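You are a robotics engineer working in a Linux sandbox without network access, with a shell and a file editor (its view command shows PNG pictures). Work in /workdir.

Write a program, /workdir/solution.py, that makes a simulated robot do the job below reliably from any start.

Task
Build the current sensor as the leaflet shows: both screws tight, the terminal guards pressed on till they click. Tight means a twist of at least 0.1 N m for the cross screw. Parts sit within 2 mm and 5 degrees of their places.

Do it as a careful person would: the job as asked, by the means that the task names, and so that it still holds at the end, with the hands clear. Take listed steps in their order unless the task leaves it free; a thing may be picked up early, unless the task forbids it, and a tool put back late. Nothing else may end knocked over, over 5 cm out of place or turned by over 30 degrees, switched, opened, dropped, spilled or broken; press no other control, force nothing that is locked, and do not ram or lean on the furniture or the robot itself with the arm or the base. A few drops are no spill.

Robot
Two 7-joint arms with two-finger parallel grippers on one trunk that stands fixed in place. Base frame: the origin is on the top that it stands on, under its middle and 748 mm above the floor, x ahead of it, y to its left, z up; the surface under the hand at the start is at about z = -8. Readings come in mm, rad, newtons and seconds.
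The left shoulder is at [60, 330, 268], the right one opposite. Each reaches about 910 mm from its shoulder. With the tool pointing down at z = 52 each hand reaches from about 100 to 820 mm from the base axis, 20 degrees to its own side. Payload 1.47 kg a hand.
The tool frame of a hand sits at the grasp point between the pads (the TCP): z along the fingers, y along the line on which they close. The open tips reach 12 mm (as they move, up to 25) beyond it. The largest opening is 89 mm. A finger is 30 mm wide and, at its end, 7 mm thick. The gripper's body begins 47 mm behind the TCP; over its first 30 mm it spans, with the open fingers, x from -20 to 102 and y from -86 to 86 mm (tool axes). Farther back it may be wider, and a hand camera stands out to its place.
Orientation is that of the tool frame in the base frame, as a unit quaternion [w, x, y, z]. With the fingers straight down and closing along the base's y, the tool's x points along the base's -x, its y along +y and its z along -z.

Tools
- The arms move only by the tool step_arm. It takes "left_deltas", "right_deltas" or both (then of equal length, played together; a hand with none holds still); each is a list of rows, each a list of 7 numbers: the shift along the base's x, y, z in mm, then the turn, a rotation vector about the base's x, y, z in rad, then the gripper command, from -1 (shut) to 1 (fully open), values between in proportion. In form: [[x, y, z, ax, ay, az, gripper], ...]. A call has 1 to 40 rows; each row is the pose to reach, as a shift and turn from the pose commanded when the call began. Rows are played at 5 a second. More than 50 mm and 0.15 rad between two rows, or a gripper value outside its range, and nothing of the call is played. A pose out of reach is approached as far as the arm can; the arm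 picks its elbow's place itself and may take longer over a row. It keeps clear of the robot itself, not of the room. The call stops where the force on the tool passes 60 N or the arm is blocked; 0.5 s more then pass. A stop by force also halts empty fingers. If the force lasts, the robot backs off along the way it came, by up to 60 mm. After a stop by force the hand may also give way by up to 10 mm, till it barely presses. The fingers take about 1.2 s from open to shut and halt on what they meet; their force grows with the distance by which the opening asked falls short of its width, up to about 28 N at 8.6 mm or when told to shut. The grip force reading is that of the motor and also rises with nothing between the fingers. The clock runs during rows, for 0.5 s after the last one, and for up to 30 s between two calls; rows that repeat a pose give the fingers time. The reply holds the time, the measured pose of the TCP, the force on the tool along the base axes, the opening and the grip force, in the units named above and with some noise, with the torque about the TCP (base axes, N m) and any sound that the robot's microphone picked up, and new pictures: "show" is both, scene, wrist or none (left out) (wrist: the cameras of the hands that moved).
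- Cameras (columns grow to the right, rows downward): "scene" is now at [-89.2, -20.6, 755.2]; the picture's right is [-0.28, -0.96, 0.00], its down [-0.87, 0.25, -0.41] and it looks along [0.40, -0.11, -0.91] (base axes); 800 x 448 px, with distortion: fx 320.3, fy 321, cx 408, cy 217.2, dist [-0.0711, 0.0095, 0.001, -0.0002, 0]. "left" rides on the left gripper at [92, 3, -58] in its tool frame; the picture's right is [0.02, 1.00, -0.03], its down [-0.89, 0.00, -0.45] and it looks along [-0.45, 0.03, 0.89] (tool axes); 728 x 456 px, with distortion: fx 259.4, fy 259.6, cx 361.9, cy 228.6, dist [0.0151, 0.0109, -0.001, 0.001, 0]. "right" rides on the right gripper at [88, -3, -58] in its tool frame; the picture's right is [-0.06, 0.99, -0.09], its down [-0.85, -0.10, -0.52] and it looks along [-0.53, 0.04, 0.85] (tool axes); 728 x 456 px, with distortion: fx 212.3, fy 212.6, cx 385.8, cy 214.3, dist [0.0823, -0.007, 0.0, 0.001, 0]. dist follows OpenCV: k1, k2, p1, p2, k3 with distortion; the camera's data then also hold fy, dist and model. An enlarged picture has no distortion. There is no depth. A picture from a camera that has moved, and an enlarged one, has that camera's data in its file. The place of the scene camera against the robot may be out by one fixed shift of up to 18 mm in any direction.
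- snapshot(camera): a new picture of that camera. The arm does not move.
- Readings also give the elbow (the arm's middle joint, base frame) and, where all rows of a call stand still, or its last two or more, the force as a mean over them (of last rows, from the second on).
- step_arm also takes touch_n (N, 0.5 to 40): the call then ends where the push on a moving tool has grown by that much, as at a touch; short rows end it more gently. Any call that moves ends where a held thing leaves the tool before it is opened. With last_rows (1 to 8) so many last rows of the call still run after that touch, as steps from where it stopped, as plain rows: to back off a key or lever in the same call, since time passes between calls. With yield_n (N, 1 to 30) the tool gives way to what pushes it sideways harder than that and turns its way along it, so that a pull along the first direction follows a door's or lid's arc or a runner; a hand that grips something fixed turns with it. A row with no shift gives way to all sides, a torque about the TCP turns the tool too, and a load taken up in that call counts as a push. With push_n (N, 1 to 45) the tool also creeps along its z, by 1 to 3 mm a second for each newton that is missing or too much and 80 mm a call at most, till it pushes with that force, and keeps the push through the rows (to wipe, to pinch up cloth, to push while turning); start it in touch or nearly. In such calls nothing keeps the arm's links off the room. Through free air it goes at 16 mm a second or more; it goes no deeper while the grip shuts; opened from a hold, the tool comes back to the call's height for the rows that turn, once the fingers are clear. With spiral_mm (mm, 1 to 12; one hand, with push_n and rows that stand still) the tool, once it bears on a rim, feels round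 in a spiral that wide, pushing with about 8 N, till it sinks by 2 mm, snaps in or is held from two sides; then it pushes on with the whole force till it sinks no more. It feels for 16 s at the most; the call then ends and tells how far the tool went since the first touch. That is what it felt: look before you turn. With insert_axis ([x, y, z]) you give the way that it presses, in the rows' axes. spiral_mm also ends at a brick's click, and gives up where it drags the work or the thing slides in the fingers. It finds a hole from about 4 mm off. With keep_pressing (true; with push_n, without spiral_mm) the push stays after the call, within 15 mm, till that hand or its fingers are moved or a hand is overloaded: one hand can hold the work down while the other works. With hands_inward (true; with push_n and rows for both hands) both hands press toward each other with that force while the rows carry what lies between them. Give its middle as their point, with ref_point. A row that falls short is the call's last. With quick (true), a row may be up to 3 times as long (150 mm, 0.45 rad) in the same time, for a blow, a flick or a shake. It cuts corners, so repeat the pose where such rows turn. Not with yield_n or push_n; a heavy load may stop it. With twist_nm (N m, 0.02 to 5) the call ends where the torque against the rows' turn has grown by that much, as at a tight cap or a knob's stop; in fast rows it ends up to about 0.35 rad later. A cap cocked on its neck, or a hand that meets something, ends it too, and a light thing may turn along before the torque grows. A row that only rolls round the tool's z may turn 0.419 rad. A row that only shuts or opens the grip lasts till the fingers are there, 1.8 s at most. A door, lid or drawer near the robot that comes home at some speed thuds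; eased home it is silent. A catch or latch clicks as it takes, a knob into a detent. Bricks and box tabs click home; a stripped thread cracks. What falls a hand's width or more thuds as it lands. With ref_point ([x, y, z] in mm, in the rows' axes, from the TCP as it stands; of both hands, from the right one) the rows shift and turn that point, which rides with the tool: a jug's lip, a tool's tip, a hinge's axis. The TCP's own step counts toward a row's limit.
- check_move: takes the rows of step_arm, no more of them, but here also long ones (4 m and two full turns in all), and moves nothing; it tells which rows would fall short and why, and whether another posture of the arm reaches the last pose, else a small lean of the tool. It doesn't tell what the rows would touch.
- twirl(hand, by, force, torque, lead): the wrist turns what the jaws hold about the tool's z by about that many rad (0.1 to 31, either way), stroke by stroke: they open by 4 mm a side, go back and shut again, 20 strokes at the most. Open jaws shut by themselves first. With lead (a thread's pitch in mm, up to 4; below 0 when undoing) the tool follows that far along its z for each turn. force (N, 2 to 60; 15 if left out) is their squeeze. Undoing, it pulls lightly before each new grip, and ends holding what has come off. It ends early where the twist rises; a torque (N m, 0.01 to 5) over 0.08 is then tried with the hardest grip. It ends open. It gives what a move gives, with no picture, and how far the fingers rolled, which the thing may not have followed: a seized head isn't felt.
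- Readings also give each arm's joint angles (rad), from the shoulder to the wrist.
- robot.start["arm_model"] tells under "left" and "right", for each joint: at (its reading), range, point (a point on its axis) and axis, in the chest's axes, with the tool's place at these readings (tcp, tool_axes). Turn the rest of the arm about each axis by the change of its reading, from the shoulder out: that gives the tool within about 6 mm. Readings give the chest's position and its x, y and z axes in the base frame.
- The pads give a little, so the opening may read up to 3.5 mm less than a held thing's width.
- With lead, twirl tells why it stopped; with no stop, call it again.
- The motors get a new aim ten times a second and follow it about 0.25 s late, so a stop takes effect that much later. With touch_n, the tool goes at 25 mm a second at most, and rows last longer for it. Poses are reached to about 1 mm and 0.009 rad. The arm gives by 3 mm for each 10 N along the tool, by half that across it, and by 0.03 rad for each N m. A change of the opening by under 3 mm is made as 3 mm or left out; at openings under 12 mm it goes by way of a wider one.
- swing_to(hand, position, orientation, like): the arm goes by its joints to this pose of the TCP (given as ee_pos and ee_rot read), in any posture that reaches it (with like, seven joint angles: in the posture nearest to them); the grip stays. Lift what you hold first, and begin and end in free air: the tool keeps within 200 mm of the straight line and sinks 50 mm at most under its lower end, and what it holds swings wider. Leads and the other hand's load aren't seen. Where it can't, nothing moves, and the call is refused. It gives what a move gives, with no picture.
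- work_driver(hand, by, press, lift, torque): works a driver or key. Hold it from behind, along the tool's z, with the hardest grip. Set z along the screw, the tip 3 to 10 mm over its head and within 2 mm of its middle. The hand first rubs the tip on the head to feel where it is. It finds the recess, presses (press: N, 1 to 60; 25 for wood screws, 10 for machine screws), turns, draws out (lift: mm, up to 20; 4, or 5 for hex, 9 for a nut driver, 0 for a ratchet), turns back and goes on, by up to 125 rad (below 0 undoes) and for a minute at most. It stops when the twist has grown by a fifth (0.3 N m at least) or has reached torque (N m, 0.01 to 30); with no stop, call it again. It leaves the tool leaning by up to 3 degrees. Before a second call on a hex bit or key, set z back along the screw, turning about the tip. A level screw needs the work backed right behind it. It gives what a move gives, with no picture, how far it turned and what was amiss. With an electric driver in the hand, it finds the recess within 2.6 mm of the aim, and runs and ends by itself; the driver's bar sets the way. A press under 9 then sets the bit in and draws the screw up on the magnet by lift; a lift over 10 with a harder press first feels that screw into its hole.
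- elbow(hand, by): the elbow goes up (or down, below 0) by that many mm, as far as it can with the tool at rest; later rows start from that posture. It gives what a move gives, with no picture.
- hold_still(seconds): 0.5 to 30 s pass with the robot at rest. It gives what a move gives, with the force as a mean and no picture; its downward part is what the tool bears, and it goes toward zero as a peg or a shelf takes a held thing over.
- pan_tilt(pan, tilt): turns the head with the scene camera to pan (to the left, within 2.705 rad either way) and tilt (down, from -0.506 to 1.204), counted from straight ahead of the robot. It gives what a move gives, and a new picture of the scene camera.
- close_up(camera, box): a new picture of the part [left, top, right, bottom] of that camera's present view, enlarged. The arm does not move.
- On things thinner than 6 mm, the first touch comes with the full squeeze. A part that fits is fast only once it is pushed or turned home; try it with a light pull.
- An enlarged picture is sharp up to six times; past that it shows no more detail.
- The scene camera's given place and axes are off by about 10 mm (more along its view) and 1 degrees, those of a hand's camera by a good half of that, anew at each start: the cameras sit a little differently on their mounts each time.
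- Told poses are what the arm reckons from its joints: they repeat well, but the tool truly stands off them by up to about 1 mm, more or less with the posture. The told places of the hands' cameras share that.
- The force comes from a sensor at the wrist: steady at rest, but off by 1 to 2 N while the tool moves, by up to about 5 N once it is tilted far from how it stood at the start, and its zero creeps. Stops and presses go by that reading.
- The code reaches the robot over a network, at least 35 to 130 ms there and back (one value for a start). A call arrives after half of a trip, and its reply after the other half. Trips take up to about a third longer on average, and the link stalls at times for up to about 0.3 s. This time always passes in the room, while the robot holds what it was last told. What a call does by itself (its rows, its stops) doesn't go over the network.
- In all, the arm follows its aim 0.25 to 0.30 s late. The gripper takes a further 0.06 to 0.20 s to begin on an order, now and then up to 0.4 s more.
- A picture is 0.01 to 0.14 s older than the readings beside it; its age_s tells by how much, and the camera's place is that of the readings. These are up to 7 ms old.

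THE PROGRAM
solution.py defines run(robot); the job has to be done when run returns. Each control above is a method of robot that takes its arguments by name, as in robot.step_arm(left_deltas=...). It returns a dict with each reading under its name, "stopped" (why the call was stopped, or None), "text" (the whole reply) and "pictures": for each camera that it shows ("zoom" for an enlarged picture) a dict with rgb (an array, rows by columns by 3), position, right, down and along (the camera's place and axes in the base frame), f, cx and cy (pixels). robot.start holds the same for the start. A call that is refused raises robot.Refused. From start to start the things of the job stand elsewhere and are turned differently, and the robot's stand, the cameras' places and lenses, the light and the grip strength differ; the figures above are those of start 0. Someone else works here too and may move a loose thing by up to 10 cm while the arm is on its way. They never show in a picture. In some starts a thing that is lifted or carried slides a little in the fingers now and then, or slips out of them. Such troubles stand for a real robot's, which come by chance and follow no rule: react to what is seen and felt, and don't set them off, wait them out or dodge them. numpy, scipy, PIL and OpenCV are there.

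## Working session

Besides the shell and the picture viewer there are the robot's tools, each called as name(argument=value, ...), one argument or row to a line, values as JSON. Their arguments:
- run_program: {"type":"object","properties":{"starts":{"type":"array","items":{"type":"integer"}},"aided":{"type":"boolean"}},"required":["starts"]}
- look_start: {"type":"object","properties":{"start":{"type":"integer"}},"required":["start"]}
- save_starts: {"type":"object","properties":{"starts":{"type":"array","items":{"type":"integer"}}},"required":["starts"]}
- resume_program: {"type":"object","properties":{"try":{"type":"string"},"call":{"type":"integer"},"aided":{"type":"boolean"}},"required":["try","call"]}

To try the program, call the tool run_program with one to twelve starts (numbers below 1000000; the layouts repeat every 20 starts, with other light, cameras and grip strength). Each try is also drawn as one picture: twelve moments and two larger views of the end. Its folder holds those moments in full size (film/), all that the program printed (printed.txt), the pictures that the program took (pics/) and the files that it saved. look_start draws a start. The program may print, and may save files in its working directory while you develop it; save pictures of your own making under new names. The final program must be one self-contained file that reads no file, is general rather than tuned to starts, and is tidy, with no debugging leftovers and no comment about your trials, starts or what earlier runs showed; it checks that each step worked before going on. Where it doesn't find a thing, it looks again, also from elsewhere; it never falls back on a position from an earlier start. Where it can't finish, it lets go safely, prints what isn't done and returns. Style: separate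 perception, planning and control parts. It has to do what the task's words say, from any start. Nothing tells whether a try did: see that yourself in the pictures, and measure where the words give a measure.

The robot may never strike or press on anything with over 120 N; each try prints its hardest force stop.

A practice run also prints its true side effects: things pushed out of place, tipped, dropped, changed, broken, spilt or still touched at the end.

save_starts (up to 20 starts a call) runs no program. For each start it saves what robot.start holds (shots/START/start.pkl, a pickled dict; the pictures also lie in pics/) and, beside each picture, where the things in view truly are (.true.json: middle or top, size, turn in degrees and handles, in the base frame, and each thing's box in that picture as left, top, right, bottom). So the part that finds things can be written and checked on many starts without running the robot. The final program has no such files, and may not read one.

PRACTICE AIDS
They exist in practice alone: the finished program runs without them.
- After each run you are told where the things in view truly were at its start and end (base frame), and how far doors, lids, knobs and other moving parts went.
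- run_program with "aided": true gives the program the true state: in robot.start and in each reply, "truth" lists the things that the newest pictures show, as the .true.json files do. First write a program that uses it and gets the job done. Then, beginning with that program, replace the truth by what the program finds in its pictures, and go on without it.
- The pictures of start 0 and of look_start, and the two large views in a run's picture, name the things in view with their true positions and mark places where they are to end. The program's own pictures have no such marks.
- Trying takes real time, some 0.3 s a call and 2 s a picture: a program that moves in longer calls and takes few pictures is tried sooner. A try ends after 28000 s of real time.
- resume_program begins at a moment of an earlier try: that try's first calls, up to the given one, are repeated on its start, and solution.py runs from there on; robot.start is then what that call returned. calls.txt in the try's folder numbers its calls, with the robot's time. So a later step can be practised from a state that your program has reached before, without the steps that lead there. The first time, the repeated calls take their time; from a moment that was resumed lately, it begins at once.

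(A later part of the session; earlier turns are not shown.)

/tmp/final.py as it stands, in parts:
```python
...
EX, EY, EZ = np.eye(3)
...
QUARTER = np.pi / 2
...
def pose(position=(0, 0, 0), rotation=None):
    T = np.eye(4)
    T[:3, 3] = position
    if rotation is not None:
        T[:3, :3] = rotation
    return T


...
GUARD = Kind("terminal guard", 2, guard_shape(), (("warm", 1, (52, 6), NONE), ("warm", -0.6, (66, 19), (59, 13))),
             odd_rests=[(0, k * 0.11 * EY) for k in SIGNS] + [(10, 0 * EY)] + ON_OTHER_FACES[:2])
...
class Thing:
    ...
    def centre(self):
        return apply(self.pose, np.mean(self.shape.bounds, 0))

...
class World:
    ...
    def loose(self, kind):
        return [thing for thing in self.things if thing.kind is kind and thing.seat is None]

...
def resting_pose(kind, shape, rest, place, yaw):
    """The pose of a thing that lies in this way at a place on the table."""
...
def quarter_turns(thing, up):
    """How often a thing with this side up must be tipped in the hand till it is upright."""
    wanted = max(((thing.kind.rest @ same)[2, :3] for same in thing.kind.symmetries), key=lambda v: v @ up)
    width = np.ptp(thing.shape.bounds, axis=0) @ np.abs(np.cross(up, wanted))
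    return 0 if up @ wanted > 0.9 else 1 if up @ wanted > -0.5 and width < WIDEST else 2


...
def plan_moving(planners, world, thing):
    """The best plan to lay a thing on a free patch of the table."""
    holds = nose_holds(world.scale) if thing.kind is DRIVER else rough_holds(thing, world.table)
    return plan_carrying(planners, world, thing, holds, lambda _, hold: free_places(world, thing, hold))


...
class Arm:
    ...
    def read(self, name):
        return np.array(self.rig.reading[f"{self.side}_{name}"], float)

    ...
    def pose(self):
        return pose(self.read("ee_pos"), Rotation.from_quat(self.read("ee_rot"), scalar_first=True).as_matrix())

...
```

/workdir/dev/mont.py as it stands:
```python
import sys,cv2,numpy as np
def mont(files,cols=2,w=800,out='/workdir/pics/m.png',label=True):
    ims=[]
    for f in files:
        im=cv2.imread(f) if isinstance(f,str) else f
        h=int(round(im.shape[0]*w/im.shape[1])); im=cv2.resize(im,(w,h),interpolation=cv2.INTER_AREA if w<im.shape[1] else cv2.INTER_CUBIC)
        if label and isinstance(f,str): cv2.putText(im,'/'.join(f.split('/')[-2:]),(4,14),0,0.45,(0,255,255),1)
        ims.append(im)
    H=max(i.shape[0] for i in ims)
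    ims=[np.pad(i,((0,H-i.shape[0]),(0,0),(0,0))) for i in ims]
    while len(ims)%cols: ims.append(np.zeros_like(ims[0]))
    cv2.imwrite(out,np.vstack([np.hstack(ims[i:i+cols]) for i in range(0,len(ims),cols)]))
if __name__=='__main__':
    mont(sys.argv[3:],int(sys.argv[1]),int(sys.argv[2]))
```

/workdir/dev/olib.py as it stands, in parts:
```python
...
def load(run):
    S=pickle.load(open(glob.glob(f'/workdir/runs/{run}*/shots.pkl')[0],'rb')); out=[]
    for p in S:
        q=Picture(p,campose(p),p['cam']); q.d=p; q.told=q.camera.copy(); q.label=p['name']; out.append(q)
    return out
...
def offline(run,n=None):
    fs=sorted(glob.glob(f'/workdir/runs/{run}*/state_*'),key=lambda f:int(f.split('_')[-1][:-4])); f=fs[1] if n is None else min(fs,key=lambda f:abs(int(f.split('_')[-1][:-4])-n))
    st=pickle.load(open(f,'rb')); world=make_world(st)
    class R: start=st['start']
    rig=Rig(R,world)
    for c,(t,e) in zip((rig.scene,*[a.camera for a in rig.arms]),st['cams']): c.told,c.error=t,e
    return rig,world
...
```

```bash
cd /workdir && ls runs/063_start409 | head -40; ls runs; cat dev/ed.py dev/res.sh dev/cl.py; cat src/42_ways.py
```

```text
calls.txt
film
film.png
kept
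kept.pkl
log.txt
printed.txt
solution.py
state_1090.pkl
state_1139.pkl
state_1164.pkl
state_1234.pkl
state_1268.pkl
state_137.pkl
state_1387.pkl
state_1577.pkl
state_1611.pkl
state_163.pkl
state_1801.pkl
state_1835.pkl
state_2186.pkl
state_2220.pkl
state_229.pkl
state_2373.pkl
state_254.pkl
state_2603.pkl
state_2943.pkl
state_3197.pkl
state_320.pkl
state_3500.pkl
state_3534.pkl
state_3768.pkl
state_380.pkl
state_3994.pkl
state_3996.pkl
state_424.pkl
state_476.pkl
state_560.pkl
state_573.pkl
state_625.pkl
004_start14
005_start14
006_start14
007_start16
007_start2
008_start100
008_start106
008_start109
008_start110
008_start112
008_start113
008_start117
008_start118
009_start109
010_start109
011_start109
012_start109
013_start109
014_start109
015_start109
016_start109
017_start109
018_start109
019_start109
020_start109
021_start109
022_start109
023_start109
024_start109
025_start109
026_start109
027_start109
027_start114
028_start100
028_start101
028_start102
028_start103
028_start104
028_start105
028_start106
028_start107
029_start124
029_start126
029_start128
029_start131
030_start124
030_start126
030_start128
030_start131
031_start124
032_start124
033_start124
034_start128
035_start120
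035_start121
035_start122
035_start123
035_start125
035_start127
035_start129
035_start130
035_start132
035_start133
035_start144
035_start146
037_start150
037_start153
037_start170
037_start173
038_start153
038_start173
039_start153
039_start173
040_start153
041_start153
042_start134
042_start135
042_start136
042_start137
042_start138
042_start139
042_start143
042_start148
042_start152
042_start164
042_start190
042_start193
043_start164
044_start164
045_start116
045_start136
046_start140
046_start141
046_start142
046_start145
046_start147
046_start149
046_start151
046_start156
046_start157
046_start166
046_start172
046_start184
048_start107
048_start128
048_start151
049_start107
049_start128
049_start151
050_start200
050_start203
050_start206
050_start208
050_start210
050_start211
050_start213
050_start214
050_start215
050_start217
050_start218
050_start219
051_start221
051_start222
051_start223
051_start224
051_start225
051_start227
051_start229
051_start230
051_start232
051_start234
051_start236
051_start237
063_start319
063_start324
063_start327
063_start334
063_start352
063_start368
063_start378
063_start405
063_start409
063_start437
063_start441
063_start494
import glob
def sub(name,*pairs):
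    p=glob.glob(f'/workdir/src/{name}*')[0] if '/' not in name else name; s=open(p).read()
    for a,b in zip(pairs[::2],pairs[1::2]):
        assert s.count(a)==1,(s.count(a),a); s=s.replace(a,b)
    open(p,'w').write(s)
def cut(name,a,b,new=''):
    p=glob.glob(f'/workdir/src/{name}*')[0] if '/' not in name else name; s=open(p).read()
    i=s.index(a); j=s.index(b,i+1) if b else len(s); open(p,'w').write(s[:i]+new+s[j:])
#!/bin/bash
# res.sh [RUN CALL] : installs the dev harness, for a resume or for a fresh run
cd /workdir; cp dev/main1.py solution.py
[ -n "$1" ] && sed -i "s/^RESUME=None/RESUME=('$1',$2)/" solution.py
grep ^RESUME solution.py
# cl.py RUN a b [exclude regex] : log between two calls
import re,sys,glob,os
L=open(glob.glob(f'/workdir/runs/{sys.argv[1]}*')[0]+'/log.txt').read().split('\n'); a,b=map(int,sys.argv[2:4]); n=0
for l in L:
    m=re.match(r'  #(\d+) ',l)
    if m: n=int(m[1])
    if a<=n<=b and not re.search(r'close_up|snapshot|every row is in|1x\[[ 0.-]{22,}[-\d. ]{4,6}\] ->'+('|'+sys.argv[4] if len(sys.argv)>4 else ''),l):
        l=re.sub(' +',' ',l).replace('[ ','[').replace(' ]',']').replace('. ',' ').replace('step_arm ','').replace('_deltas=',' ').replace('np.float64','').replace('array','')
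        l=re.sub(r' M\[[^]]*\]','',l); l=re.sub(r' t\d+\.\d','',l); l=re.sub(r'stopped in row (\d+) \(\w+ hand\)',r'STOP\1',l).replace('-0 ','0 ')
        print(l[:int(os.environ.get('W',170))])
LIFT = 30.0


def backed(tool, distance):
    return tool @ pose((0, 0, -distance))


def surface_points(box, spacing):
    axes = [np.linspace(a, b, int(np.ceil((b - a) / spacing)) + 1) for a, b in box]
    grid = np.array(box_corners(*axes))
    low, high = np.transpose(box)
    return grid[((grid == low) | (grid == high)).any(1)]


@functools.lru_cache(None)
def hand_points(gap, spacing=34.0):
    return np.vstack([surface_points(box, spacing) for box in hand_boxes(gap)])


def carried(poses, points):
    """The points, given in the tool frame, for each of the tool poses."""
    poses = np.reshape(poses, (-1, 4, 4))
    return points @ poses[:, :3, :3].transpose(0, 2, 1) + poses[:, None, :3, 3]


def blend(start, end, step=40.0, spin=0.14, extra_turn=0.0):
    """Poses in even steps from start (left out) to end; extra_turn is added to the turn about the vertical."""
    w, *_, z = Rotation.from_matrix(end[:3, :3] @ start[:3, :3].T).as_quat(scalar_first=True)
    twist = wrap(2 * np.arctan2(z, w))
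    lean = rotvec(rot(-twist * EZ) @ end[:3, :3] @ start[:3, :3].T)
    twist += extra_turn
    shift = end[:3, 3] - start[:3, 3]
    count = int(max(norm(shift) / step, np.hypot(twist, norm(lean)) / spin)) + 1
    return [pose(start[:3, 3] + f * shift, rot(f * twist * EZ) @ rot(f * lean) @ start[:3, :3])
            for f in np.arange(1, count + 1) / count]


class Planner:
    """Finds postures and free ways for one arm."""

    EASY = np.array([0.7, -0.2, -0.3, 2.2, -0.1, 1.0, 0.0])
    WEIGHTS = np.array([0.25, 0.3, 0.25, 0.1, 0.2, 0.1, 0.06])
    SEEDS = np.array([(q1, -0.3, q3, 2.4, q5, q6, q7) for q1, q3 in ((-0.6, 0), (0.6, 0), (1.8, 0), (1.5, -1), (0, 1))
                      for q5, q6 in ((0, 1), (1.6, 1.2), (-1.6, 1.2), (0, -0.7), (2.9, -0.7), (-2.9, -0.7))
                      for q7 in (-1.6, 1.6)])
    RADII = np.array([70, 68, 62, 66, 66, 56, 54, 48, 46, 46, 46, 58, 42, 42, 44, 46, 44, 42])
    UPPER, FAR_FROM_HAND = 8, 10
    MARGIN, HOPELESS = 12.0, 9.0
    PARKED = np.array([1.3, -0.9, -1.1, 2.3, -0.7, 1.5, 0.6])

    def __init__(self, chain, world):
        self.chain, self.world = chain, world
        self.side = int(np.sign(chain.shoulder[1]))
        self.hand = hand_points(FULL_GAP)
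        self.skip = ()
        self.other = np.zeros((0, 4))
        self.home = tool_down((310, 410 * self.side, 320), 0.0)
        self.home_posture = chain.solve(self.home, self.PARKED)[0][0]
        self.setbacks = []

    def holding(self, gap, thing=None, T=None):
        """The planner for a hand that is this far open and holds a thing at pose T."""
        planner = copy.copy(self)
        planner.hand, planner.skip = hand_points(round(gap)), (thing,)
        if thing:
            planner.hand = np.vstack([planner.hand, apply(T, surface_points(thing.shape.bounds.T, 15))])
        return planner

    def links(self, q):
        """Tool poses and the centres of balls that cover the links."""
        T, points, axes = self.chain.forward(q)
        shoulder, top, elbow, wrist, flange = (points[:, i] for i in (1, 2, 3, 4, 6))
        forearm = axes[:, 4] * np.sign(((wrist - elbow) * axes[:, 4]).sum(1, keepdims=True))
        balls = [shoulder + f * (top - shoulder) for f in (0, 0.3, 0.6, 0.85)]
        balls += [elbow, elbow + 50 * self.side * axes[:, 3]]
        balls += [wrist - d * forearm for d in (280, 225, 170, 115, 60, 0)]
        balls += [wrist - d * forearm + bulge * self.side * axes[:, 5] for d, bulge in ((115, 28), (60, 50), (0, 52))]
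        return T, np.stack(balls + [flange - d * T[:, :3, 2] for d in (105, 60, 15)], 1)

    def body(self, q):
        """The whole arm in one posture as balls (centre, radius), for the other arm to keep clear of."""
        T, balls = self.links(q)
        hand = np.array([(0, 0, -110, 62), (0, 45, -45, 48), (0, -45, -45, 48), (0, 0, 0, 50), (80, 0, -80, 42)])
        return np.vstack([np.column_stack([balls[0], self.RADII]),
                          np.column_stack([apply(T[0], hand[:, :3]), hand[:, 3]])])

    def from_other(self, points):
        gaps = cdist(points.reshape(-1, 3), self.other[:, :3]) - self.other[:, 3]
        return gaps.min(1, initial=1e3).reshape(points.shape[:-1])

    def arm_room(self, q):
        """For each posture, the least distance of the links from the room, the other arm and the own hand."""
        T, balls = self.links(q)
        lower, far = slice(self.UPPER, None), slice(self.FAR_FROM_HAND)
        outer = np.min([self.world.room_distance(balls), self.world.work_distance(balls),
                        self.from_other(balls), column_distance(balls, [-self.side])], 0) - self.RADII
        wrist = column_distance(balls[:, lower], [self.side]) - self.RADII[lower] + 6
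        hand = carried(T, self.hand[::3])
        own = np.linalg.norm(hand[:, :, None] - balls[:, None, far], axis=3) - self.RADII[far]
        return np.min([outer.min(1), wrist.min(1), own.min((1, 2))], 0)

    def hand_room(self, poses):
        """For each tool pose, the least distance of the hand and its load from anything else."""
        points = carried(poses, self.hand)
        return np.minimum(self.world.distance(points, self.skip), self.from_other(points)).min(1)

    def strain(self, q):
        """How awkward postures are."""
        spare = np.minimum(q - self.chain.low, self.chain.high - q)
        return ((q - self.EASY) ** 2 * self.WEIGHTS + 3 * np.maximum(1 - spare / 0.4, 0) ** 2).sum(-1)

    def postures(self, poses):
        """Postures for the first pose from which the tool gets through the others, and their strains; best first."""
        q, there = self.chain.solve(poses[-1], self.SEEDS)
        q, strain = q[there], np.zeros(there.sum())
        for T in poses[::-1]:
            if len(q):
                before, (q, there) = q, self.chain.solve(T, q, 8)
                there &= (self.arm_room(q) > 4) & (np.abs(q - before).max(1) < 1.1)
                q, strain = q[there], np.maximum(strain, self.strain(q))[there]
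        order = np.argsort(strain)
        return q[order], strain[order]

    def effort(self, tool, distance):
        """How awkward it is to come down to this pose; poses at which the arm had trouble count for more."""
        gaps = [(weight, *difference(tool, T)) for weight, T in self.setbacks]
        troubles = sum(weight if norm(spin) < 0.3 else 0.5 for weight, shift, spin in gaps if norm(shift) < 25)
        if troubles >= self.HOPELESS or self.from_other(carried(shifted(tool, distance * EZ), self.hand)).min() < 0:
            return np.inf
        return min(self.postures([shifted(tool, distance * EZ), tool])[1], default=np.inf) + troubles

    def raised(self, tool):
        """Where the hand goes with what it has gripped: straight up, or back along the fingers if a wall is near."""
        up = shifted(tool, LIFT * EZ)
        return up if self.world.wall_distance(carried(up, self.hand)).min() > 15 else backed(tool, LIFT)

    def carriage(self, start, end):
        """The strain and the poses of a load's easiest way between two tool poses, with no change of posture."""
        ways = [[start, *way[::2], way[-1], end] for way in self.routes(self.raised(start), shifted(end, 35 * EZ))]
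        return min(((min(self.postures(way)[1], default=np.inf) + 0.06 * len(way), way) for way in ways),
                   key=first, default=(np.inf, []))

    def follow(self, q, poses):
        """The postures in which the arm passes the poses, or None if it can't."""
        path = [q]
        for T in poses:
            solved, there = self.chain.solve(T, path[-1], 6, 0.03)
            if not there[0] or np.abs(solved[0] - path[-1]).max() > 0.6:
                return None
            path.append(solved[0])
        room = self.arm_room(path)
        return np.array(path[1:]) if room.min() > min(2, room[0] - 2) else None

    def routes(self, start, end):
        """Free ways of the tool, each up, across and down, the low and direct ones first."""
        ends = np.array([start, end])
        need = np.minimum(self.hand_room(ends) - 1, self.MARGIN)
        heights = carried(ends, self.hand)[..., 2].min(1) - self.world.table
        twist = wrap(heading(end @ inverse(start)))
        levels = (0, 25, 36, 48, 60, 72, 85, 110, 160, 230)[2 * (norm(end[:2, 3] - start[:2, 3]) > 90):]
        for extra_turn in (0, -2 * np.pi * np.sign(twist)):
            for detour in (None, (300, 150 * self.side)):
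                for level in levels:
                    up, over = (shifted(T, EZ * max(level - h, 0)) for T, h in zip(ends, heights))
                    across = blend(up, over, 20 if detour else 40, 0.07 if detour else 0.14, extra_turn)
                    if detour:
                        bow = np.append(detour - (up[:2, 3] + over[:2, 3]) / 2, 0)
                        across = [shifted(T, bow * np.sin(np.pi * k / len(across))) for k, T in enumerate(across, 1)]
                    way = [start, *blend(start, up), *across, *blend(over, end)]
                    fine = np.array([T for a, b in zip(way, way[1:]) for T in blend(a, b, 14, 0.1)])
                    away = np.linalg.norm(fine[:, None, :3, 3] - ends[:, :3, 3], axis=2)
                    if (self.hand_room(fine) > np.minimum((need + 0.1 * np.maximum(away - 30, 0)).min(1),
                                                          self.MARGIN)).all():
                        yield [T for a, b in zip(way, way[1:]) for T in blend(a, b, 45, 0.145)]
                        break

    def swing_is_free(self, a, b, need):
        """Whether the straight way between two postures is free and keeps close to the tool's straight line."""
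        q = np.linspace(a, b, int(np.abs(b - a).max() / 0.08) + 3)
        T = self.chain.forward(q)[0]
        places = T[:, :3, 3]
        stray = cdist(places, np.linspace(places[0], places[-1], 20)).min(1).max()
        if stray > 160 or places[:, 2].min() < min(places[[0, -1], 2]) - 35:
            return False
        room = self.arm_room(q)
        return room.min() > min(8, room[0] - 1, room[-1] - 1) and self.hand_room(T).min() > need

    def swings(self, start, goal, random):
        """Postures that lead from start to goal by straight ways of the joints, or None."""
        need = min(2 * self.MARGIN, *self.hand_room(self.chain.forward([start, goal])[0]) - 3)
        trees = [[start]], [[goal]]
        if self.swing_is_free(start, goal, need):
            return [goal]
        for k in range(250):
            middle = start + random.uniform(0, 1, 7) * (goal - start)
            middle += random.uniform(0, 0.6) * (self.EASY - middle) + random.normal(0, 0.25 + k / 400, 7)
            middle = np.clip(middle, self.chain.low + 0.15, self.chain.high - 0.15)
            if self.arm_room(middle)[0] < 20 or self.hand_room(self.chain.forward(middle)[0])[0] < 50:
                continue
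            links = []
            for tree in trees:
                nearest = sorted(tree, key=lambda path: len(path) + norm(path[-1] - middle))[:3]
                link = next((path for path in nearest if self.swing_is_free(path[-1], middle, need)), None)
                if link:
                    links.append(link)
                    tree.append(link + [middle])
            if len(links) == 2:
                return links[0][1:] + [middle] + links[1][::-1]
        return None
```

```bash
cd /workdir && cat > /tmp/t.py <<'E'
exec(open('/workdir/dev/olib.py').read())
log=lambda *a:None
rig,world0=offline('063_start409',1387)
D=pickle.load(open('runs/063_start409/kept.pkl','rb'))
for d in D:
    if d['label']=='look' and d['n']>1300 and d['n']<1800: print(d['n'],d['kind'],d['fit'][:3,3],d['fit'][2,:3], d['fit'][:3,2])
E
python3 /tmp/t.py; grep -nE "^plan |make way|TROUBLE|laid down" runs/063_start409/log.txt | sed -n 15,70p | cut -c1-200
```

```text
1303 terminal guard [399.54  69.81  -0.1 ] [ 0.01 -0.06  1.  ] [-0.05 -0.02  1.  ]
1303 terminal guard [399.54  69.81  -0.1 ] [ 0.01 -0.06  1.  ] [-0.05 -0.02  1.  ]
1303 terminal guard [399.54  69.81  -0.1 ] [ 0.01 -0.06  1.  ] [-0.05 -0.02  1.  ]
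1397 terminal guard [370.86  25.06  51.08] [0.01 0.54 0.84] [-0.54 -0.02  0.84]
1397 terminal guard [370.86  25.06  51.08] [0.01 0.54 0.84] [-0.54 -0.02  0.84]
1397 terminal guard [370.86  25.06  51.08] [0.01 0.54 0.84] [-0.54 -0.02  0.84]
1410 terminal guard [408.13  63.67   7.66] [ 0.01  1.   -0.07] [-0.99 -0.14 -0.07]
1410 terminal guard [408.13  63.67   7.66] [ 0.01  1.   -0.07] [-0.99 -0.14 -0.07]
1410 terminal guard [408.13  63.67   7.66] [ 0.01  1.   -0.07] [-0.99 -0.14 -0.07]
1422 terminal guard [408.44  63.68   6.29] [ 0.  1. -0.] [-0.99 -0.15 -0.  ]
1422 terminal guard [408.44  63.68   6.29] [ 0.  1. -0.] [-0.99 -0.15 -0.  ]
1422 terminal guard [408.44  63.68   6.29] [ 0.  1. -0.] [-0.99 -0.15 -0.  ]
1452 terminal guard [ 325.94 -321.96   52.94] [ 1.  0. -0.] [-0.99 -0.14 -0.  ]
1452 terminal guard [ 325.94 -321.96   52.94] [ 1.  0. -0.] [-0.99 -0.14 -0.  ]
1452 terminal guard [ 325.94 -321.96   52.94] [ 1.  0. -0.] [-0.99 -0.14 -0.  ]
1479 terminal guard [ 327.17 -319.86   53.04] [ 1.  0. -0.] [-0.99 -0.13 -0.  ]
1479 terminal guard [ 327.17 -319.86   53.04] [ 1.  0. -0.] [-0.99 -0.13 -0.  ]
1479 terminal guard [ 327.17 -319.86   53.04] [ 1.  0. -0.] [-0.99 -0.13 -0.  ]
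1506 terminal guard [ 324.7  -320.45   53.11] [ 1.    0.   -0.04] [-0.99 -0.15 -0.04]
1506 terminal guard [ 324.7  -320.45   53.11] [ 1.    0.   -0.04] [-0.99 -0.15 -0.04]
1506 terminal guard [ 324.7  -320.45   53.11] [ 1.    0.   -0.04] [-0.99 -0.15 -0.04]
1533 terminal guard [ 327.45 -319.89   52.79] [ 1.  0. -0.] [-0.99 -0.14 -0.  ]
1533 terminal guard [ 327.45 -319.89   52.79] [ 1.  0. -0.] [-0.99 -0.14 -0.  ]
1533 terminal guard [ 327.45 -319.89   52.79] [ 1.  0. -0.] [-0.99 -0.14 -0.  ]
1560 terminal guard [ 326.7  -320.09   53.06] [ 1.    0.   -0.01] [-0.99 -0.13 -0.01]
1560 terminal guard [ 326.7  -320.09   53.06] [ 1.    0.   -0.01] [-0.99 -0.13 -0.01]
1560 terminal guard [ 326.7  -320.09   53.06] [ 1.    0.   -0.01] [-0.99 -0.13 -0.01]
1611 terminal guard [ 345.05 -357.74    4.88] [-0.  1.  0.] [0.72 0.7  0.  ]
1611 terminal guard [ 345.05 -357.74    4.88] [-0.  1.  0.] [0.72 0.7  0.  ]
1611 terminal guard [ 345.05 -357.74    4.88] [-0.  1.  0.] [0.72 0.7  0.  ]
1741 terminal guard [272.07  66.73  48.12] [ 0.13  0.96 -0.26] [ 0.97  0.04 -0.26]
1741 terminal guard [272.07  66.73  48.12] [ 0.13  0.96 -0.26] [ 0.97  0.04 -0.26]
1741 terminal guard [272.07  66.73  48.12] [ 0.13  0.96 -0.26] [ 0.97  0.04 -0.26]
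1753 terminal guard [381.92  70.27  40.88] [-0.    0.22  0.98] [0.22 0.01 0.98]
1753 terminal guard [381.92  70.27  40.88] [-0.    0.22  0.98] [0.22 0.01 0.98]
1753 terminal guard [381.92  70.27  40.88] [-0.    0.22  0.98] [0.22 0.01 0.98]
1766 terminal guard [274.35  68.45  38.01] [-0.04 -0.11  0.99] [-0.11  0.03  0.99]
1766 terminal guard [274.35  68.45  38.01] [-0.04 -0.11  0.99] [-0.11  0.03  0.99]
1766 terminal guard [274.35  68.45  38.01] [-0.04 -0.11  0.99] [-0.11  0.03  0.99]
1779 terminal guard [372.43 107.85  22.02] [0.02 0.14 0.99] [ 0.14 -0.01  0.99]
1779 terminal guard [372.43 107.85  22.02] [0.02 0.14 0.99] [ 0.14 -0.01  0.99]
1779 terminal guard [372.43 107.85  22.02] [0.02 0.14 0.99] [ 0.14 -0.01  0.99]
1791 terminal guard [260.19  16.65  10.78] [-0.03 -0.16  0.99] [ 0.16 -0.02  0.99]
1791 terminal guard [260.19  16.65  10.78] [-0.03 -0.16  0.99] [ 0.16 -0.02  0.99]
1791 terminal guard [260.19  16.65  10.78] [-0.03 -0.16  0.99] [ 0.16 -0.02  0.99]
889:plan left 6.9 hold [ 0.    0.   27.99] [ 0.  0. -1.] open 10 to [319.37  23.7   22.95] [0. 0. 1.] 9
958:plan left 2.1 hold [ 0.   -7.4  30.96] [ 0.  0. -1.] open 10 to [316.76  65.07  36.95] [0. 0. 1.] 9
1016:plan left 2.4 hold [ 0.    0.   33.32] [ 0.  0. -1.] open 10 to [316.69  65.05  24.94] [0. 0. 1.] 11
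1145:plan right 3.3 hold [-16.54   0.    17.37] [ 0.97  0.   -0.25] open 10 to [312.25 133.9   52.07] [0. 0. 1.] 10
1228:plan right 3.8 hold [-16.54   0.    17.37] [ 0.97  0.   -0.25] open 10 to [320.2   -2.68  52.01] [0. 0. 1.] 12
1306:plan left 2.5 hold [-14.87   0.    13.71] [ 1.  0. -0.] open 10 to [340.   0. 200.] [-0.48  0.    0.88] 14
1437:laid down screwdriver [440.82  78.87  27.19] [ 0.22 -0.23  0.09]
1488:plan left 2.2 hold [ 0.   0.  33.9] [ 0.  0. -1.] open 10 to [276.78  61.41  28.85] [0. 0. 1.] 11
1557:plan right 3.0 hold [ 0.   0.  33.9] [ 0.  0. -1.] open 10 to [358.34  66.32  29.89] [0. 0. 1.] 8
1571:TROUBLE Lost('the terminal guard did not come between the fingers') ['fit_part', 'fetch', 'take', 'seize', 'grasp'] call 1164
1616:plan left 1.7 hold [ 0.   0.  33.9] [ 0.  0. -1.] open 10 to [358.34  66.32  29.89] [0. 0. 1.] 8
1664:TROUBLE Trouble('the terminal guard does not sit in its place') ['fit_part', 'press_home'] call 1234
1667:make way terminal guard [357.89  66.24  29.41] None
1683:make way terminal guard [377.19  36.59  22.93] 6.125522130065846
1701:plan left 4.9 hold [-31.49   0.    28.31] [ 0.48  0.   -0.88] open 10 to [320.   460.    -1.55] [0. 0. 1.] 10
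1715:TROUBLE Lost('the terminal guard did not come between the fingers') ['fit_part', 'fetch', 'make_way', 'take', 'seize', 'grasp'] call 1268
1762:plan left 5.7 hold [-15.    0.   33.9] [ 0.  0. -1.] open 5 to [357.99  66.25  29.57] [0. 0. 1.] 16
1874:TROUBLE Trouble('the terminal guard does not sit in its place') ['fit_part', 'press_home'] call 1387
1877:make way terminal guard [357.04  65.94  29.3 ] None
1911:make way terminal guard [401.83  62.75   7.21] 12.28778633424359
1927:plan left 12.1 hold [51.   20.46  6.38] [-0.48 -0.88  0.  ] open 5 to [ 326.31 -319.04   52.13] [1. 0. 0.] 11
1945:laid down terminal guard [ 316.93 -299.77  103.13] [ 0.23  0.53 -1.47]
1949:make way terminal guard [ 319.9  -322.01   52.13] 7.590915130986222
1964:plan right 7.6 hold [16.23 -9.16  6.38] [-0.88  0.48  0.  ] open 10 to [ 326.32 -319.12   52.13] [1. 0. 0.] 5
1982:laid down terminal guard [ 321.26 -329.07   68.37] [-0.54  0.43  0.07]
1986:make way terminal guard [ 320.45 -319.93   52.13] 7.611413694938702
1999:plan right 7.6 hold [16.23 -9.16  6.38] [-0.88  0.48  0.  ] open 10 to [ 326.33 -319.15   52.13] [1. 0. 0.] 5
2017:laid down terminal guard [ 321.22 -329.08   68.37] [-0.38  0.62  0.07]
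2021:make way terminal guard [ 320.45 -320.91   52.13] 7.635357229240581
2034:plan right 7.7 hold [16.23 -9.16  6.38] [-0.88  0.48  0.  ] open 10 to [ 326.31 -319.02   52.13] [1. 0. 0.] 5
2052:laid down terminal guard [ 321.4  -329.05   68.37] [-0.7   0.05 -0.43]
2056:make way terminal guard [ 320.8  -320.1    52.13] 7.577783412183877
2069:plan right 7.6 hold [16.23 -9.16  6.38] [-0.88  0.48  0.  ] open 10 to [ 326.32 -319.13   52.13] [1. 0. 0.] 5
2087:laid down terminal guard [ 321.25 -329.08   68.37] [-0.35  0.02 -0.13]
2091:make way terminal guard [ 320.44 -320.39   52.13] 7.624732979472419
2103:plan right 7.7 hold [16.23 -9.16  6.38] [-0.88  0.48  0.  ] open 10 to [ 326.32 -319.14   52.13] [1. 0. 0.] 5
2121:laid down terminal guard [ 321.23 -329.08   68.37] [ 0.33 -0.08 -1.03]
2124:TROUBLE Lost('the terminal guard lies where no hand gets at it') ['fit_part', 'fetch'] call 1577
2169:TROUBLE Lost('the terminal guard is not where it seemed to be') ['fit_part', 'fetch', 'take', 'seize', 'make_sure_of'] call 1611
2399:TROUBLE Trouble('no terminal guard is to be seen') ['fit_part', 'fetch', 'locate'] call 1801
2444:TROUBLE Lost('the terminal guard is not where it seemed to be') ['fit_part', 'fetch', 'take', 'seize', 'make_sure_of'] call 1835
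2625:make way terminal guard [282.01  85.11  47.45] None
2864:TROUBLE Trouble('no terminal guard is to be seen') ['fit_part', 'fetch', 'locate'] call 2186
2909:TROUBLE Lost('the terminal guard is not where it seemed to be') ['fit_part', 'fetch', 'take', 'seize', 'make_sure_of'] call 2220
3058:make way terminal guard [264.38  66.56  14.21] None
3093:TROUBLE Lost('the terminal guard is not where it seemed to be') ['fit_part', 'fetch', 'take', 'seize', 'make_sure_of'] call 2373
3260:make way terminal guard [274.3   65.14  18.34] None
3277:make way terminal guard [276.3   62.94  30.03] None
3296:make way terminal guard [274.98  62.21  30.46] None
3313:make way terminal guard [275.07  61.8   30.43] None
3332:make way terminal guard [275.06  62.19  29.85] None
3349:make way terminal guard [275.19  62.62  29.99] None
3368:make way terminal guard [275.1   62.31  29.53] None
3385:make way terminal guard [276.21  63.47  30.08] None
3402:TROUBLE Lost('the terminal guard lies where no hand gets at it') ['fit_part', 'fetch'] call 2603
3599:make way terminal guard [282.56  92.15  48.36] None
```

```bash
cd /workdir && cat > dev/t43.py <<'E'
# where can a standing guard be tipped upright?
exec(open('/workdir/dev/olib.py').read())
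log=lambda *a:None
rig,world=offline('063_start409',1387)
g,=world.loose(GUARD)
print([(t.kind and t.kind.name,t.centre.round().tolist()) for t in world.things if t.seat is None])
for x,y in ((320,-320),(320,-220),(400,-300),(320,400),(240,-160)):
    out=[]
    for k in range(8):
        g.pose=resting_pose(GUARD,g.shape,(0,-QUARTER*EY),np.array([x,y,world.table]),k*np.pi/4); t=time.time()
        p=plan_moving(rig.planners,world,g)
        out.append('%d:%s'%(np.degrees(np.arctan2(*g.pose[1::-1,2])), p and '%s%.1f/%d'%(p.arm.side[0],p.cost,quarter_turns(g,p.place[2,:3]))))
    print(x,y,*out,round(time.time()-t,1),flush=True)
E
python3 dev/t43.py
```

```text
[(None, [316.0, 65.0, 6.0]), (None, [316.0, 64.0, 25.0]), ('bar rack', [372.0, 300.0, 4.0]), ('board rack', [305.0, -162.0, 3.0]), ('screw holder', [196.0, 58.0, 5.0]), ('screwdriver', [443.0, 75.0, 13.0]), ('terminal guard', [357.0, 66.0, 29.0])]
320 -320 180:r9.5/1 -135:r7.7/0 -90:r4.1/0 -45:r4.1/0 0:r4.6/0 44:r5.1/0 89:r4.3/0 135:l5.8/0 4.0
320 -220 180:l5.0/0 -135:l8.9/1 -90:r4.9/0 -45:r4.3/0 0:r4.6/0 44:r4.9/0 89:r4.4/0 135:l5.6/0 4.8
400 -300 180:r6.4/0 -135:r5.1/0 -90:r4.0/0 -45:r4.3/0 0:r4.7/0 44:r5.0/0 89:r4.4/0 135:r5.4/0 4.7
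320 400 180:l8.2/1 -135:l8.3/0 -90:l4.9/0 -45:l4.3/0 0:l5.0/0 44:l4.9/0 89:l4.4/0 135:l5.5/0 3.5
240 -160 180:l5.2/0 -135:l9.1/1 -90:r7.7/0 -45:r4.8/0 0:l5.5/0 44:r5.9/0 89:r5.0/0 135:l5.8/0 5.0
```

```bash
cd /workdir && timeout 550 python3 dev/t42.py 409 324 319 327 334 352 368 378 405 437 441 494; cat dev/t40.py
```

```text
063_start319 1.02 h[-0.5 -0.3 -5] h[0.2 -0.4 -4] [-0.9 -0.5 -7] h[-0.4 0.1 3] h[-0.1 0.2 15] [-0.6 0.3 5] [-0.7 0.2 1] [-0.8 -0.5 -7]
063_start324 1.04 h[0.3 -0.2 12] h[0.3 -0.4 11] [-0.8 -0.1 7] h[0.6 -0.4 4] h[-0.6 -0.7 8] [-0.6 -1.1 -12] [-0.0 -0.6 0] [-2.7 -0.2 -1]
063_start327 1.03 h[0.3 0.4 1] h[0.3 0.4 1] [1.0 0.4 3] h[1.3 0.3 2] h[1.7 -0.3 6] [0.9 0.9 -13] [1.3 -0.2 0] [0.8 0.1 1]
063_start334 1.00 h[0.3 0.1 0] h[0.0 -0.4 -8] [-0.6 0.3 0] h[-0.0 0.5 -8] h[0.1 0.2 -4] [-0.1 0.6 13] [-0.7 -0.2 -2] [-1.2 0.0 -1]
063_start352 1.00 h[0.2 0.3 1] h[-0.2 0.3 0] h[-0.2 0.4 0] [-0.0 0.4 1] h[-0.2 0.3 2] h[-0.3 0.2 3] [-0.2 0.5 2] [-0.1 0.6 3] [-0.1 0.6 1] [-0.1 0.3 1]
063_start368 1.01 h[0.3 -0.0 -6] h[0.4 -0.1 -7] [0.3 0.0 -4] h[0.2 0.2 -3] h[0.3 -0.8 -10] [0.4 -0.1 -7] [0.3 -0.3 -2] [0.2 -0.3 -2]
063_start378 1.04 h[0.7 -0.3 -3] h[0.8 -0.8 2] [0.9 -0.6 0] h[0.9 -0.7 0] h[0.5 -0.5 -4] [0.5 0.3 -13] [1.0 -0.1 -1] [0.5 -0.6 1]
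063_start405 1.05 h[0.9 0.4 0] h[0.9 0.0 1] [0.8 0.0 1] h[1.4 -0.5 8] h[0.1 -0.8 10] [-0.3 0.1 1] [-0.1 -0.4 4] [-0.2 -0.1 5]
063_start409 0.98 h[0.8 0.4 -3] h[0.4 0.5 2] [0.6 0.6 0] h[0.7 0.9 -6] h[1.0 0.3 2] [1.0 0.3 0] [1.0 0.3 1] [0.7 0.3 -1] h[0.8 0.4 1] h[0.9 0.7 -3] h[0.8 0.5 1] h[0.8 0.3 3]
063_start437 1.04 h[-0.6 -0.5 -4] h[0.9 -0.8 0] [1.0 -0.3 1] h[0.5 -0.8 -9] h[0.2 -1.0 -2] h[0.2 -1.1 -3] [0.4 -0.8 -9] [-0.0 -0.3 1] [0.1 -0.9 2]
063_start441 1.04 h[0.6 -0.2 6] h[0.2 -0.2 1] [0.3 0.3 0] h[0.2 -0.2 -4] h[0.4 0.0 0] [0.0 0.0 -7] [-0.1 -0.1 3]
063_start494 1.00 h[-0.1 0.6 -1] h[-0.1 0.5 0] [-0.4 0.3 0] h[-0.2 0.6 0] h[-0.0 0.1 5] [-0.4 0.4 0] [0.1 0.5 0] [-0.4 0.3 0]
# guard insertion statistics
import glob,re,pickle,os
for d in sorted(glob.glob('/workdir/runs/0[456]*')):
    if not os.path.exists(d+'/log.txt'): continue
    L=open(d+'/log.txt').read().split('\n'); on=False; out=[]
    st=sorted(glob.glob(d+'/state_*'))
    for i,l in enumerate(L):
        if l.startswith('====='): on='guard' in l
        if on and l.startswith('crept'):
            v=[float(x) for x in re.findall(r'-?\d+\.\d*',l)]
            nxt=[x for x in L[i+1:i+9]]
            held=next((x for x in nxt if x.startswith('held')),'')
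            hz=re.findall(r'-?\d+\.\d*',held)[-1:] 
            g=[re.search(r' g(\d+\.\d)',x) for x in nxt if 'step_arm' in x and '2x[' in x]
            g=[m[1] for m in g if m]
            out.append(f"h{-v[2]:.1f}/{hz[0] if hz else '-'}/g{g[-1] if g else '-'}")
        if on and l.startswith('guard height'): out.append('|'+l.split()[2][0]+'%.1f |'%float(l.split()[3]))
    if out:
        import numpy as np
        class U(pickle.Unpickler):
            pass
        try: s=pickle.load(open(st[0],'rb'))['scale']
        except Exception: s=0
        print(os.path.basename(d)[:3],d.split('start')[1],'%.3f'%s,' '.join(out))
```

```bash
cd /workdir && python3 dev/t40.py | cut -c1-230; python3 dev/cl.py 063_start409 1164 1234 | cut -c1-170 | head -90
```

```text
042 134 1.000 h-0.3/33.89/g0.0 |T1.1 | h-1.2/34.78/g0.0 |T0.6 |
042 135 1.059 h0.0/34.41/g0.0 |T1.1 | h-0.3/34.96/g0.0 |T1.3 |
042 138 1.038 h0.3/34.52/g0.0 |T0.8 | h1.4/34.58/g12.7 h1.4/34.5/g12.7 h1.3/34.34/g0.0 |T0.9 |
042 139 1.020 h-0.8/34.69/g0.0 |T0.9 | h1.1/34.42/g0.0 |T1.5 |
042 143 0.990 h0.4/34.41/g0.0 |T1.6 | h-0.4/33.76/g0.0 |T1.1 |
042 148 1.009 h0.4/33.41/g0.0 |T1.5 | h0.1/33.9/g0.0 |T1.3 |
042 164 1.042 h0.8/33.61/g0.0 |T1.1 | h1.1/33.61/g0.0 |T1.4 |
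042 190 1.058 h0.7/34.81/g0.0 |T0.4 | h0.6/34.61/g0.0 |T0.5 |
046 140 1.017 h0.1/33.88/g0.0 |T1.3 | h0.9/34.52/g0.0 |T1.2 |
046 141 1.042 h1.5/34.09/g0.0 |T0.7 | h-0.5/34.62/g0.0 |T1.4 |
046 142 0.985 h-0.7/33.91/g0.0 |T1.5 | h-0.6/33.6/g0.0 |T1.3 |
046 145 1.051 h-0.6/35.15/g0.0 |T1.6 | h1.5/33.06/g- h1.9/32.85/g- h1.8/32.93/g- h1.9/32.97/g- h2.1/32.92/g- h2.0/32.68/g- h2.0/32.92/g- h1.8/32.73/g- h1.9/32.98/g- h1.6/-/g- h1.7/34.32/g- h1.5/34.27/g13.0 h1.7/34.49/g- h0.3/34.45
046 147 1.033 h-0.3/34.35/g0.0 |T0.5 | h-0.7/34.92/g0.0 |T1.6 |
046 149 0.980 h-1.5/35.56/g0.0 |T1.9 | h1.5/33.09/g0.0 |T1.8 |
046 156 1.051 h3.2/35.34/g- h3.3/35.41/g- h3.0/35.53/g- h1.6/35.58/g- h2.8/35.02/g- h2.7/35.24/g- h2.3/35.26/g- h1.7/35.48/g- h1.6/35.53/g- h2.2/-/g- h-0.4/34.75/g0.0 |T1.3 | h0.3/35.65/g12.9 h0.6/35.69/g13.2 h-1.0/35.78/g13.7 h-0
046 166 1.007 h0.8/33.82/g0.0 |T2.1 | h-0.5/35.17/g0.0 |T0.5 |
046 172 0.996 h0.2/33.43/g0.0 |T0.9 | h-0.7/33.95/g0.0 |T0.7 |
046 184 1.041 h-0.2/34.51/g0.0 |T1.1 | h1.1/34.97/g0.0 |T0.4 |
050 200 1.017 h-0.4/34.61/g0.0 |T0.6 | h1.0/34.61/g0.0 |T1.5 |
050 203 0.990 h0.6/36.2/g0.0 |T1.9 | h-0.1/33.39/g0.0 |T1.6 |
050 206 1.006 h0.9/33.73/g12.4 h0.5/33.52/g0.0 |T0.9 | h-0.1/33.64/g0.0 |T1.4 |
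050 208 1.009 h0.6/35.36/g0.0 |T1.4 | h0.3/33.48/g0.0 |T0.7 |
050 210 1.058 h0.8/34.73/g0.0 |T0.9 | h1.4/35.51/g0.0 |T0.5 |
050 211 1.000 h-1.2/35.2/g0.0 |T1.5 | h-0.2/33.83/g0.0 |T3.0 |
050 213 1.036 h0.7/34.49/g0.0 |T1.5 | h1.9/34.02/g12.7 h1.8/34.39/g12.7 h-0.1/34.27/g0.0 |T1.2 |
050 215 1.059 h0.2/35.16/g0.0 |T0.4 | h-0.5/35.62/g0.0 |T1.5 |
050 217 1.035 h1.2/34.42/g0.0 |T0.8 | h0.6/34.92/g0.0 |T0.1 |
050 218 1.037 h-0.5/36.67/g0.0 |T0.4 | h0.3/33.82/g0.0 |T-0.3 |
050 219 1.020 h1.4/34.19/g12.5 h0.1/33.92/g0.0 |T0.8 | h-0.7/34.11/g0.0 |T1.2 |
063 319 1.021 h0.1/33.81/g0.0 |T0.5 | h0.8/35.29/g0.0 |T1.0 |
063 324 1.041 h0.8/33.78/g0.0 |T0.4 | h-0.7/33.76/g0.0 |T0.9 |
063 327 1.033 h-0.6/34.16/g0.0 |T0.8 | h0.4/33.41/g0.0 |T1.1 |
063 334 1.000 h1.3/33.22/g0.0 |T0.6 | h-1.3/35.05/g0.0 |T1.1 |
063 352 0.995 h0.2/33.74/g12.5 h0.5/33.97/g0.0 |T0.5 | h-0.3/34.03/g0.0 |T1.0 |
063 368 1.009 h2.3/33.14/g0.0 |T2.2 | h0.0/33.6/g0.0 |T1.1 |
063 378 1.039 h1.2/34.68/g0.0 |T1.5 | h-0.4/34.5/g0.0 |T1.8 |
063 405 1.049 h0.2/33.71/g0.0 |T1.3 | h0.6/34.47/g0.0 |T0.7 |
063 409 0.980 h0.5/32.61/g0.0 |T1.3 | h1.6/33.97/g0.0 |F-3.4 | h1.3/35.42/g12.0 h0.8/35.76/g12.0 h0.4/36.2/g12.0 h0.4/36.16/g12.0 h0.4/36.54/g0.0 |F-3.1 |
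063 437 1.036 h-0.6/34.67/g0.0 |T0.8 | h0.2/34.35/g12.8 h2.5/34.62/g0.0 |T1.3 |
063 441 1.041 h1.2/35.93/g0.0 |T1.1 | h0.0/33.81/g0.0 |T1.0 |
063 494 1.000 h-0.8/34.48/g0.0 |T1.0 | h-0.7/34.15/g0.0 |T0.9 |
 #1164 right 2x[-1 -1 40 0 0 0 -0.48] -> [139.5, -65.5, 74.0] F[-0.2, 0.3, 0.2] g22.8 stops so far: 2, the hardest at 66 N
TROUBLE Lost('the terminal guard did not come between the fingers') ['fit_part', 'fetch', 'take', 'seize', 'grasp'] call 1164
===== terminal guard call 1164 real 2961
 #1165 right 5x[0 0 125 0 0 0 -0.48] -> [139.3, -65.9, 199.2] F[-0.2, 0.4, 0.0] g22.8 stops so far: 2, the hardest at 66 N
 #1166 swing_to hand=right position=[310 -410 320.] like=[0.91 -1.13 -0.65 2.35 -0.6 1.79 0.46] -> [309.9, -409.1, 319.2] F[0.0, 0.0, 0.3] g22.8 [0.95 -1.15 -0.66 2.35 -0
survey 
 bar rack 0.85 [372 300 4.] 0 
 board rack 0.88 [305 -162 3.] 0 
 screw holder 0.72 [196 58 5.] 0 
 screwdriver 0.72 [444 73 12.] 90 
 terminal guard 0.80 [130 -68 5.] 0
plans [('left', 1.7, [130.0, -68.0, 5.0])] cpu 342
 #1188 left 2x[0 0 0 0 0 0 -0.48] -> [310.5, 410.2, 320.4] F[0.1, -0.5, -0.8] g22.8 stops so far: 2, the hardest at 66 N
 #1190 left 16x[-180 -478 -184 0 0 -1.21 -0.48] -> [129.9, -67.7, 135.6] F[0.0, -0.2, -0.7] g22.8 [1.69 -0.09 -0.29 2.42 -0.04 0.81 0.23] stops so far: 2, the hardest at 
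 #1193 left 1x[-42 -16 5 0 0 0 -0.48] -> [88.6, -83.4, 140.5] F[0.3, -0.3, -0.7] g22.8 stops so far: 2, the hardest at 66 N
 #1196 left 2x[83 32 0 0 0 0 -0.48] -> [170.5, -52.7, 140.9] F[0.0, -0.3, -0.8] g22.8 stops so far: 2, the hardest at 66 N
anyhow (0.76, (2.49), ([131.67, -67.77, -1.18]), 0) (0.76, (2.44), ([131.67, -67.77, -1.18]), 0)
look terminal guard 0.76 [131.67 -67.77 -1.18] [1.19 0.49 0.37] 0 views 3
plan left 1.7 hold [0 0 33.9] [0 0 -1.] open 10 to [358.34 66.32 29.89] [0 0 1.] 8
 #1200 left 5x[-39 -15 -73 0 0.01 0 -0.48] -> [132.6, -67.0, 68.0] F[-0.2, -0.3, -0.4] g22.8 stops so far: 2, the hardest at 66 N
check 0.87 [-0.11 0.17 0.]
 #1203 left 1x[-1 -1 -19 0 0 0 -0.48] touch_n=5.0 -> [131.2, -67.6, 49.3] F[0.1, -0.1, -0.5] g22.8 stops so far: 2, the hardest at 66 N
 #1204 left 1x[0 0 -11 0 0 0 -0.48] touch_n=5.0 -> [131.6, -67.6, 38.6] F[-0.1, -0.3, -0.5] g22.8 stops so far: 2, the hardest at 66 N
 #1205 left 1x[0 0 -4 0 0 0 -0.48] touch_n=5.0 -> [131.4, -67.6, 34.1] F[-0.1, -0.2, -0.4] g22.8 stops so far: 2, the hardest at 66 N
 #1206 left 1x[0 0 -1 0 0 0 -0.48] touch_n=5.0 -> [131.4, -67.7, 33.1] F[0.1, -0.4, -0.4] g22.8 stops so far: 2, the hardest at 66 N
at grasp [0.16 0.1 -0.38]
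 #1207 left 2x[0 0 0 0 0 0 -1.] -> [131.4, -67.7, 33.1] F[0.0, -0.3, -0.4] g12.0 stops so far: 2, the hardest at 66 N
 #1208 left 4x[0 0 30 0 0 0 -1.] -> [131.7, -67.6, 63.4] F[-0.2, -0.4, -0.8] g12.0 stops so far: 2, the hardest at 66 N
 #1210 left 17x[227 134 41 0 0 -0.31 -1.] -> [358.4, 66.9, 104.6] F[-0.1, -0.3, -0.9] g12.0 [1.33 -0.04 -0.6 2.48 -0.05 0.7 -0.76] stops so far: 2, the hardest at 66 N
held 0.81 [-0.11 -0.6 -0.27] [0 -3 1.] at [0.06 -0.6 34.]
base 0.67 [0.04 -0.19 -0.07] 1
 #1214 left 1x[0 -1 -10 0 0 0 -1.] touch_n=5.0 -> [358.5, 65.5, 94.7] F[0.0, -0.5, -0.4] g12.0 stops so far: 2, the hardest at 66 N
 #1215 left 1x[-1 1 -23 0 0 0 -1.] touch_n=5.0 -> [356.8, 66.4, 70.9] F[0.0, -0.4, -0.7] g12.0 stops so far: 2, the hardest at 66 N
held 0.87 [-0.21 -0.04 -0.08] [0 -1 0.] at [-0.14 -0.65 33.92]
base 0.72 [0.06 -0.04 -0.03] -1
 #1219 left 1x[1 0 -3 0 0 0 -1.] touch_n=5.0 -> [358.0, 66.6, 68.0] F[-0.2, -0.4, -0.7] g12.0 stops so far: 2, the hardest at 66 N
 #1220 left 1x[0 -1 -1 0 0 0 -1.] touch_n=5.0 -> [358.9, 65.4, 67.2] F[-0.2, -0.3, -0.6] g12.0 stops so far: 2, the hardest at 66 N
 #1221 left 1x[-1 0 -4 0 0 0 -1.] touch_n=5.0 -> [358.0, 65.0, 65.3] F[-0.3, -0.3, 0.1] g12.0 stops so far: 2, the hardest at 66 N | STOP1: TOUCH
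crept [-0.17 0.86 -1.6]
held 0.85 [-0.1 0.17 0.05] [-1 -4 1.] at [-0.25 -0.48 33.97]
 #1224 left 2x[0 0 0 0 0 0 -0.64] -> [358.3, 64.9, 65.4] F[0.2, -0.6, -0.6] g16.1 stops so far: 2, the hardest at 66 N
 #1225 left 2x[0 0 0 0 0 0 -1.] -> [358.3, 64.9, 65.3] F[-0.2, -0.4, -0.6] g0.0 stops so far: 2, the hardest at 66 N
 #1226 left 6x[0 0 60 0 0 0 -1.] -> [357.5, 65.6, 125.0] F[-0.1, 0.0, -0.1] g0.0 [1.29 -0.09 -0.57 2.45 -0.07 0.78 -0.74] stops so far: 2, the hardest at 66 N
 #1228 left 3x[2 1 -25 0 0 0 -1.] -> [359.9, 66.6, 100.3] F[-0.1, -0.4, -0.5] g0.0 stops so far: 2, the hardest at 66 N
base 0.72 [-0.55 0.15 0.06] -1
 #1231 left 1x[0 0 -26 0 0 0 -1.] touch_n=3.0 -> [360.4, 66.0, 74.3] F[0.0, -0.4, -0.9] g0.0 stops so far: 2, the hardest at 66 N
 #1232 left 1x[-1 0 -8 0 0 0 -1.] touch_n=3.0 -> [359.0, 66.5, 66.1] F[-0.2, -0.3, -0.4] g0.0 stops so far: 2, the hardest at 66 N
 #1233 left 1x[0 0 -9 0 -0.01 0 -1.] touch_n=3.0 -> [358.3, 66.5, 56.8] F[-0.4, -0.2, -0.3] g0.0 stops so far: 2, the hardest at 66 N
guard height False -3.4459012459732463
guard pressed -3.4459012459732463 [-0.4 -0.2 -0.3]
 #1234 left 5x[0 0 50 0 0 0 -1.] -> [359.3, 66.0, 107.3] F[-0.1, -0.3, -0.6] g0.0 stops so far: 2, the hardest at 66 N
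TROUBLE Trouble('the terminal guard does not sit in its place') ['fit_part', 'press_home'] call 1234
===== terminal guard call 1234 real 3054
plans [None] cpu 353
make way terminal guard [357.89 66.24 29.41] None
```

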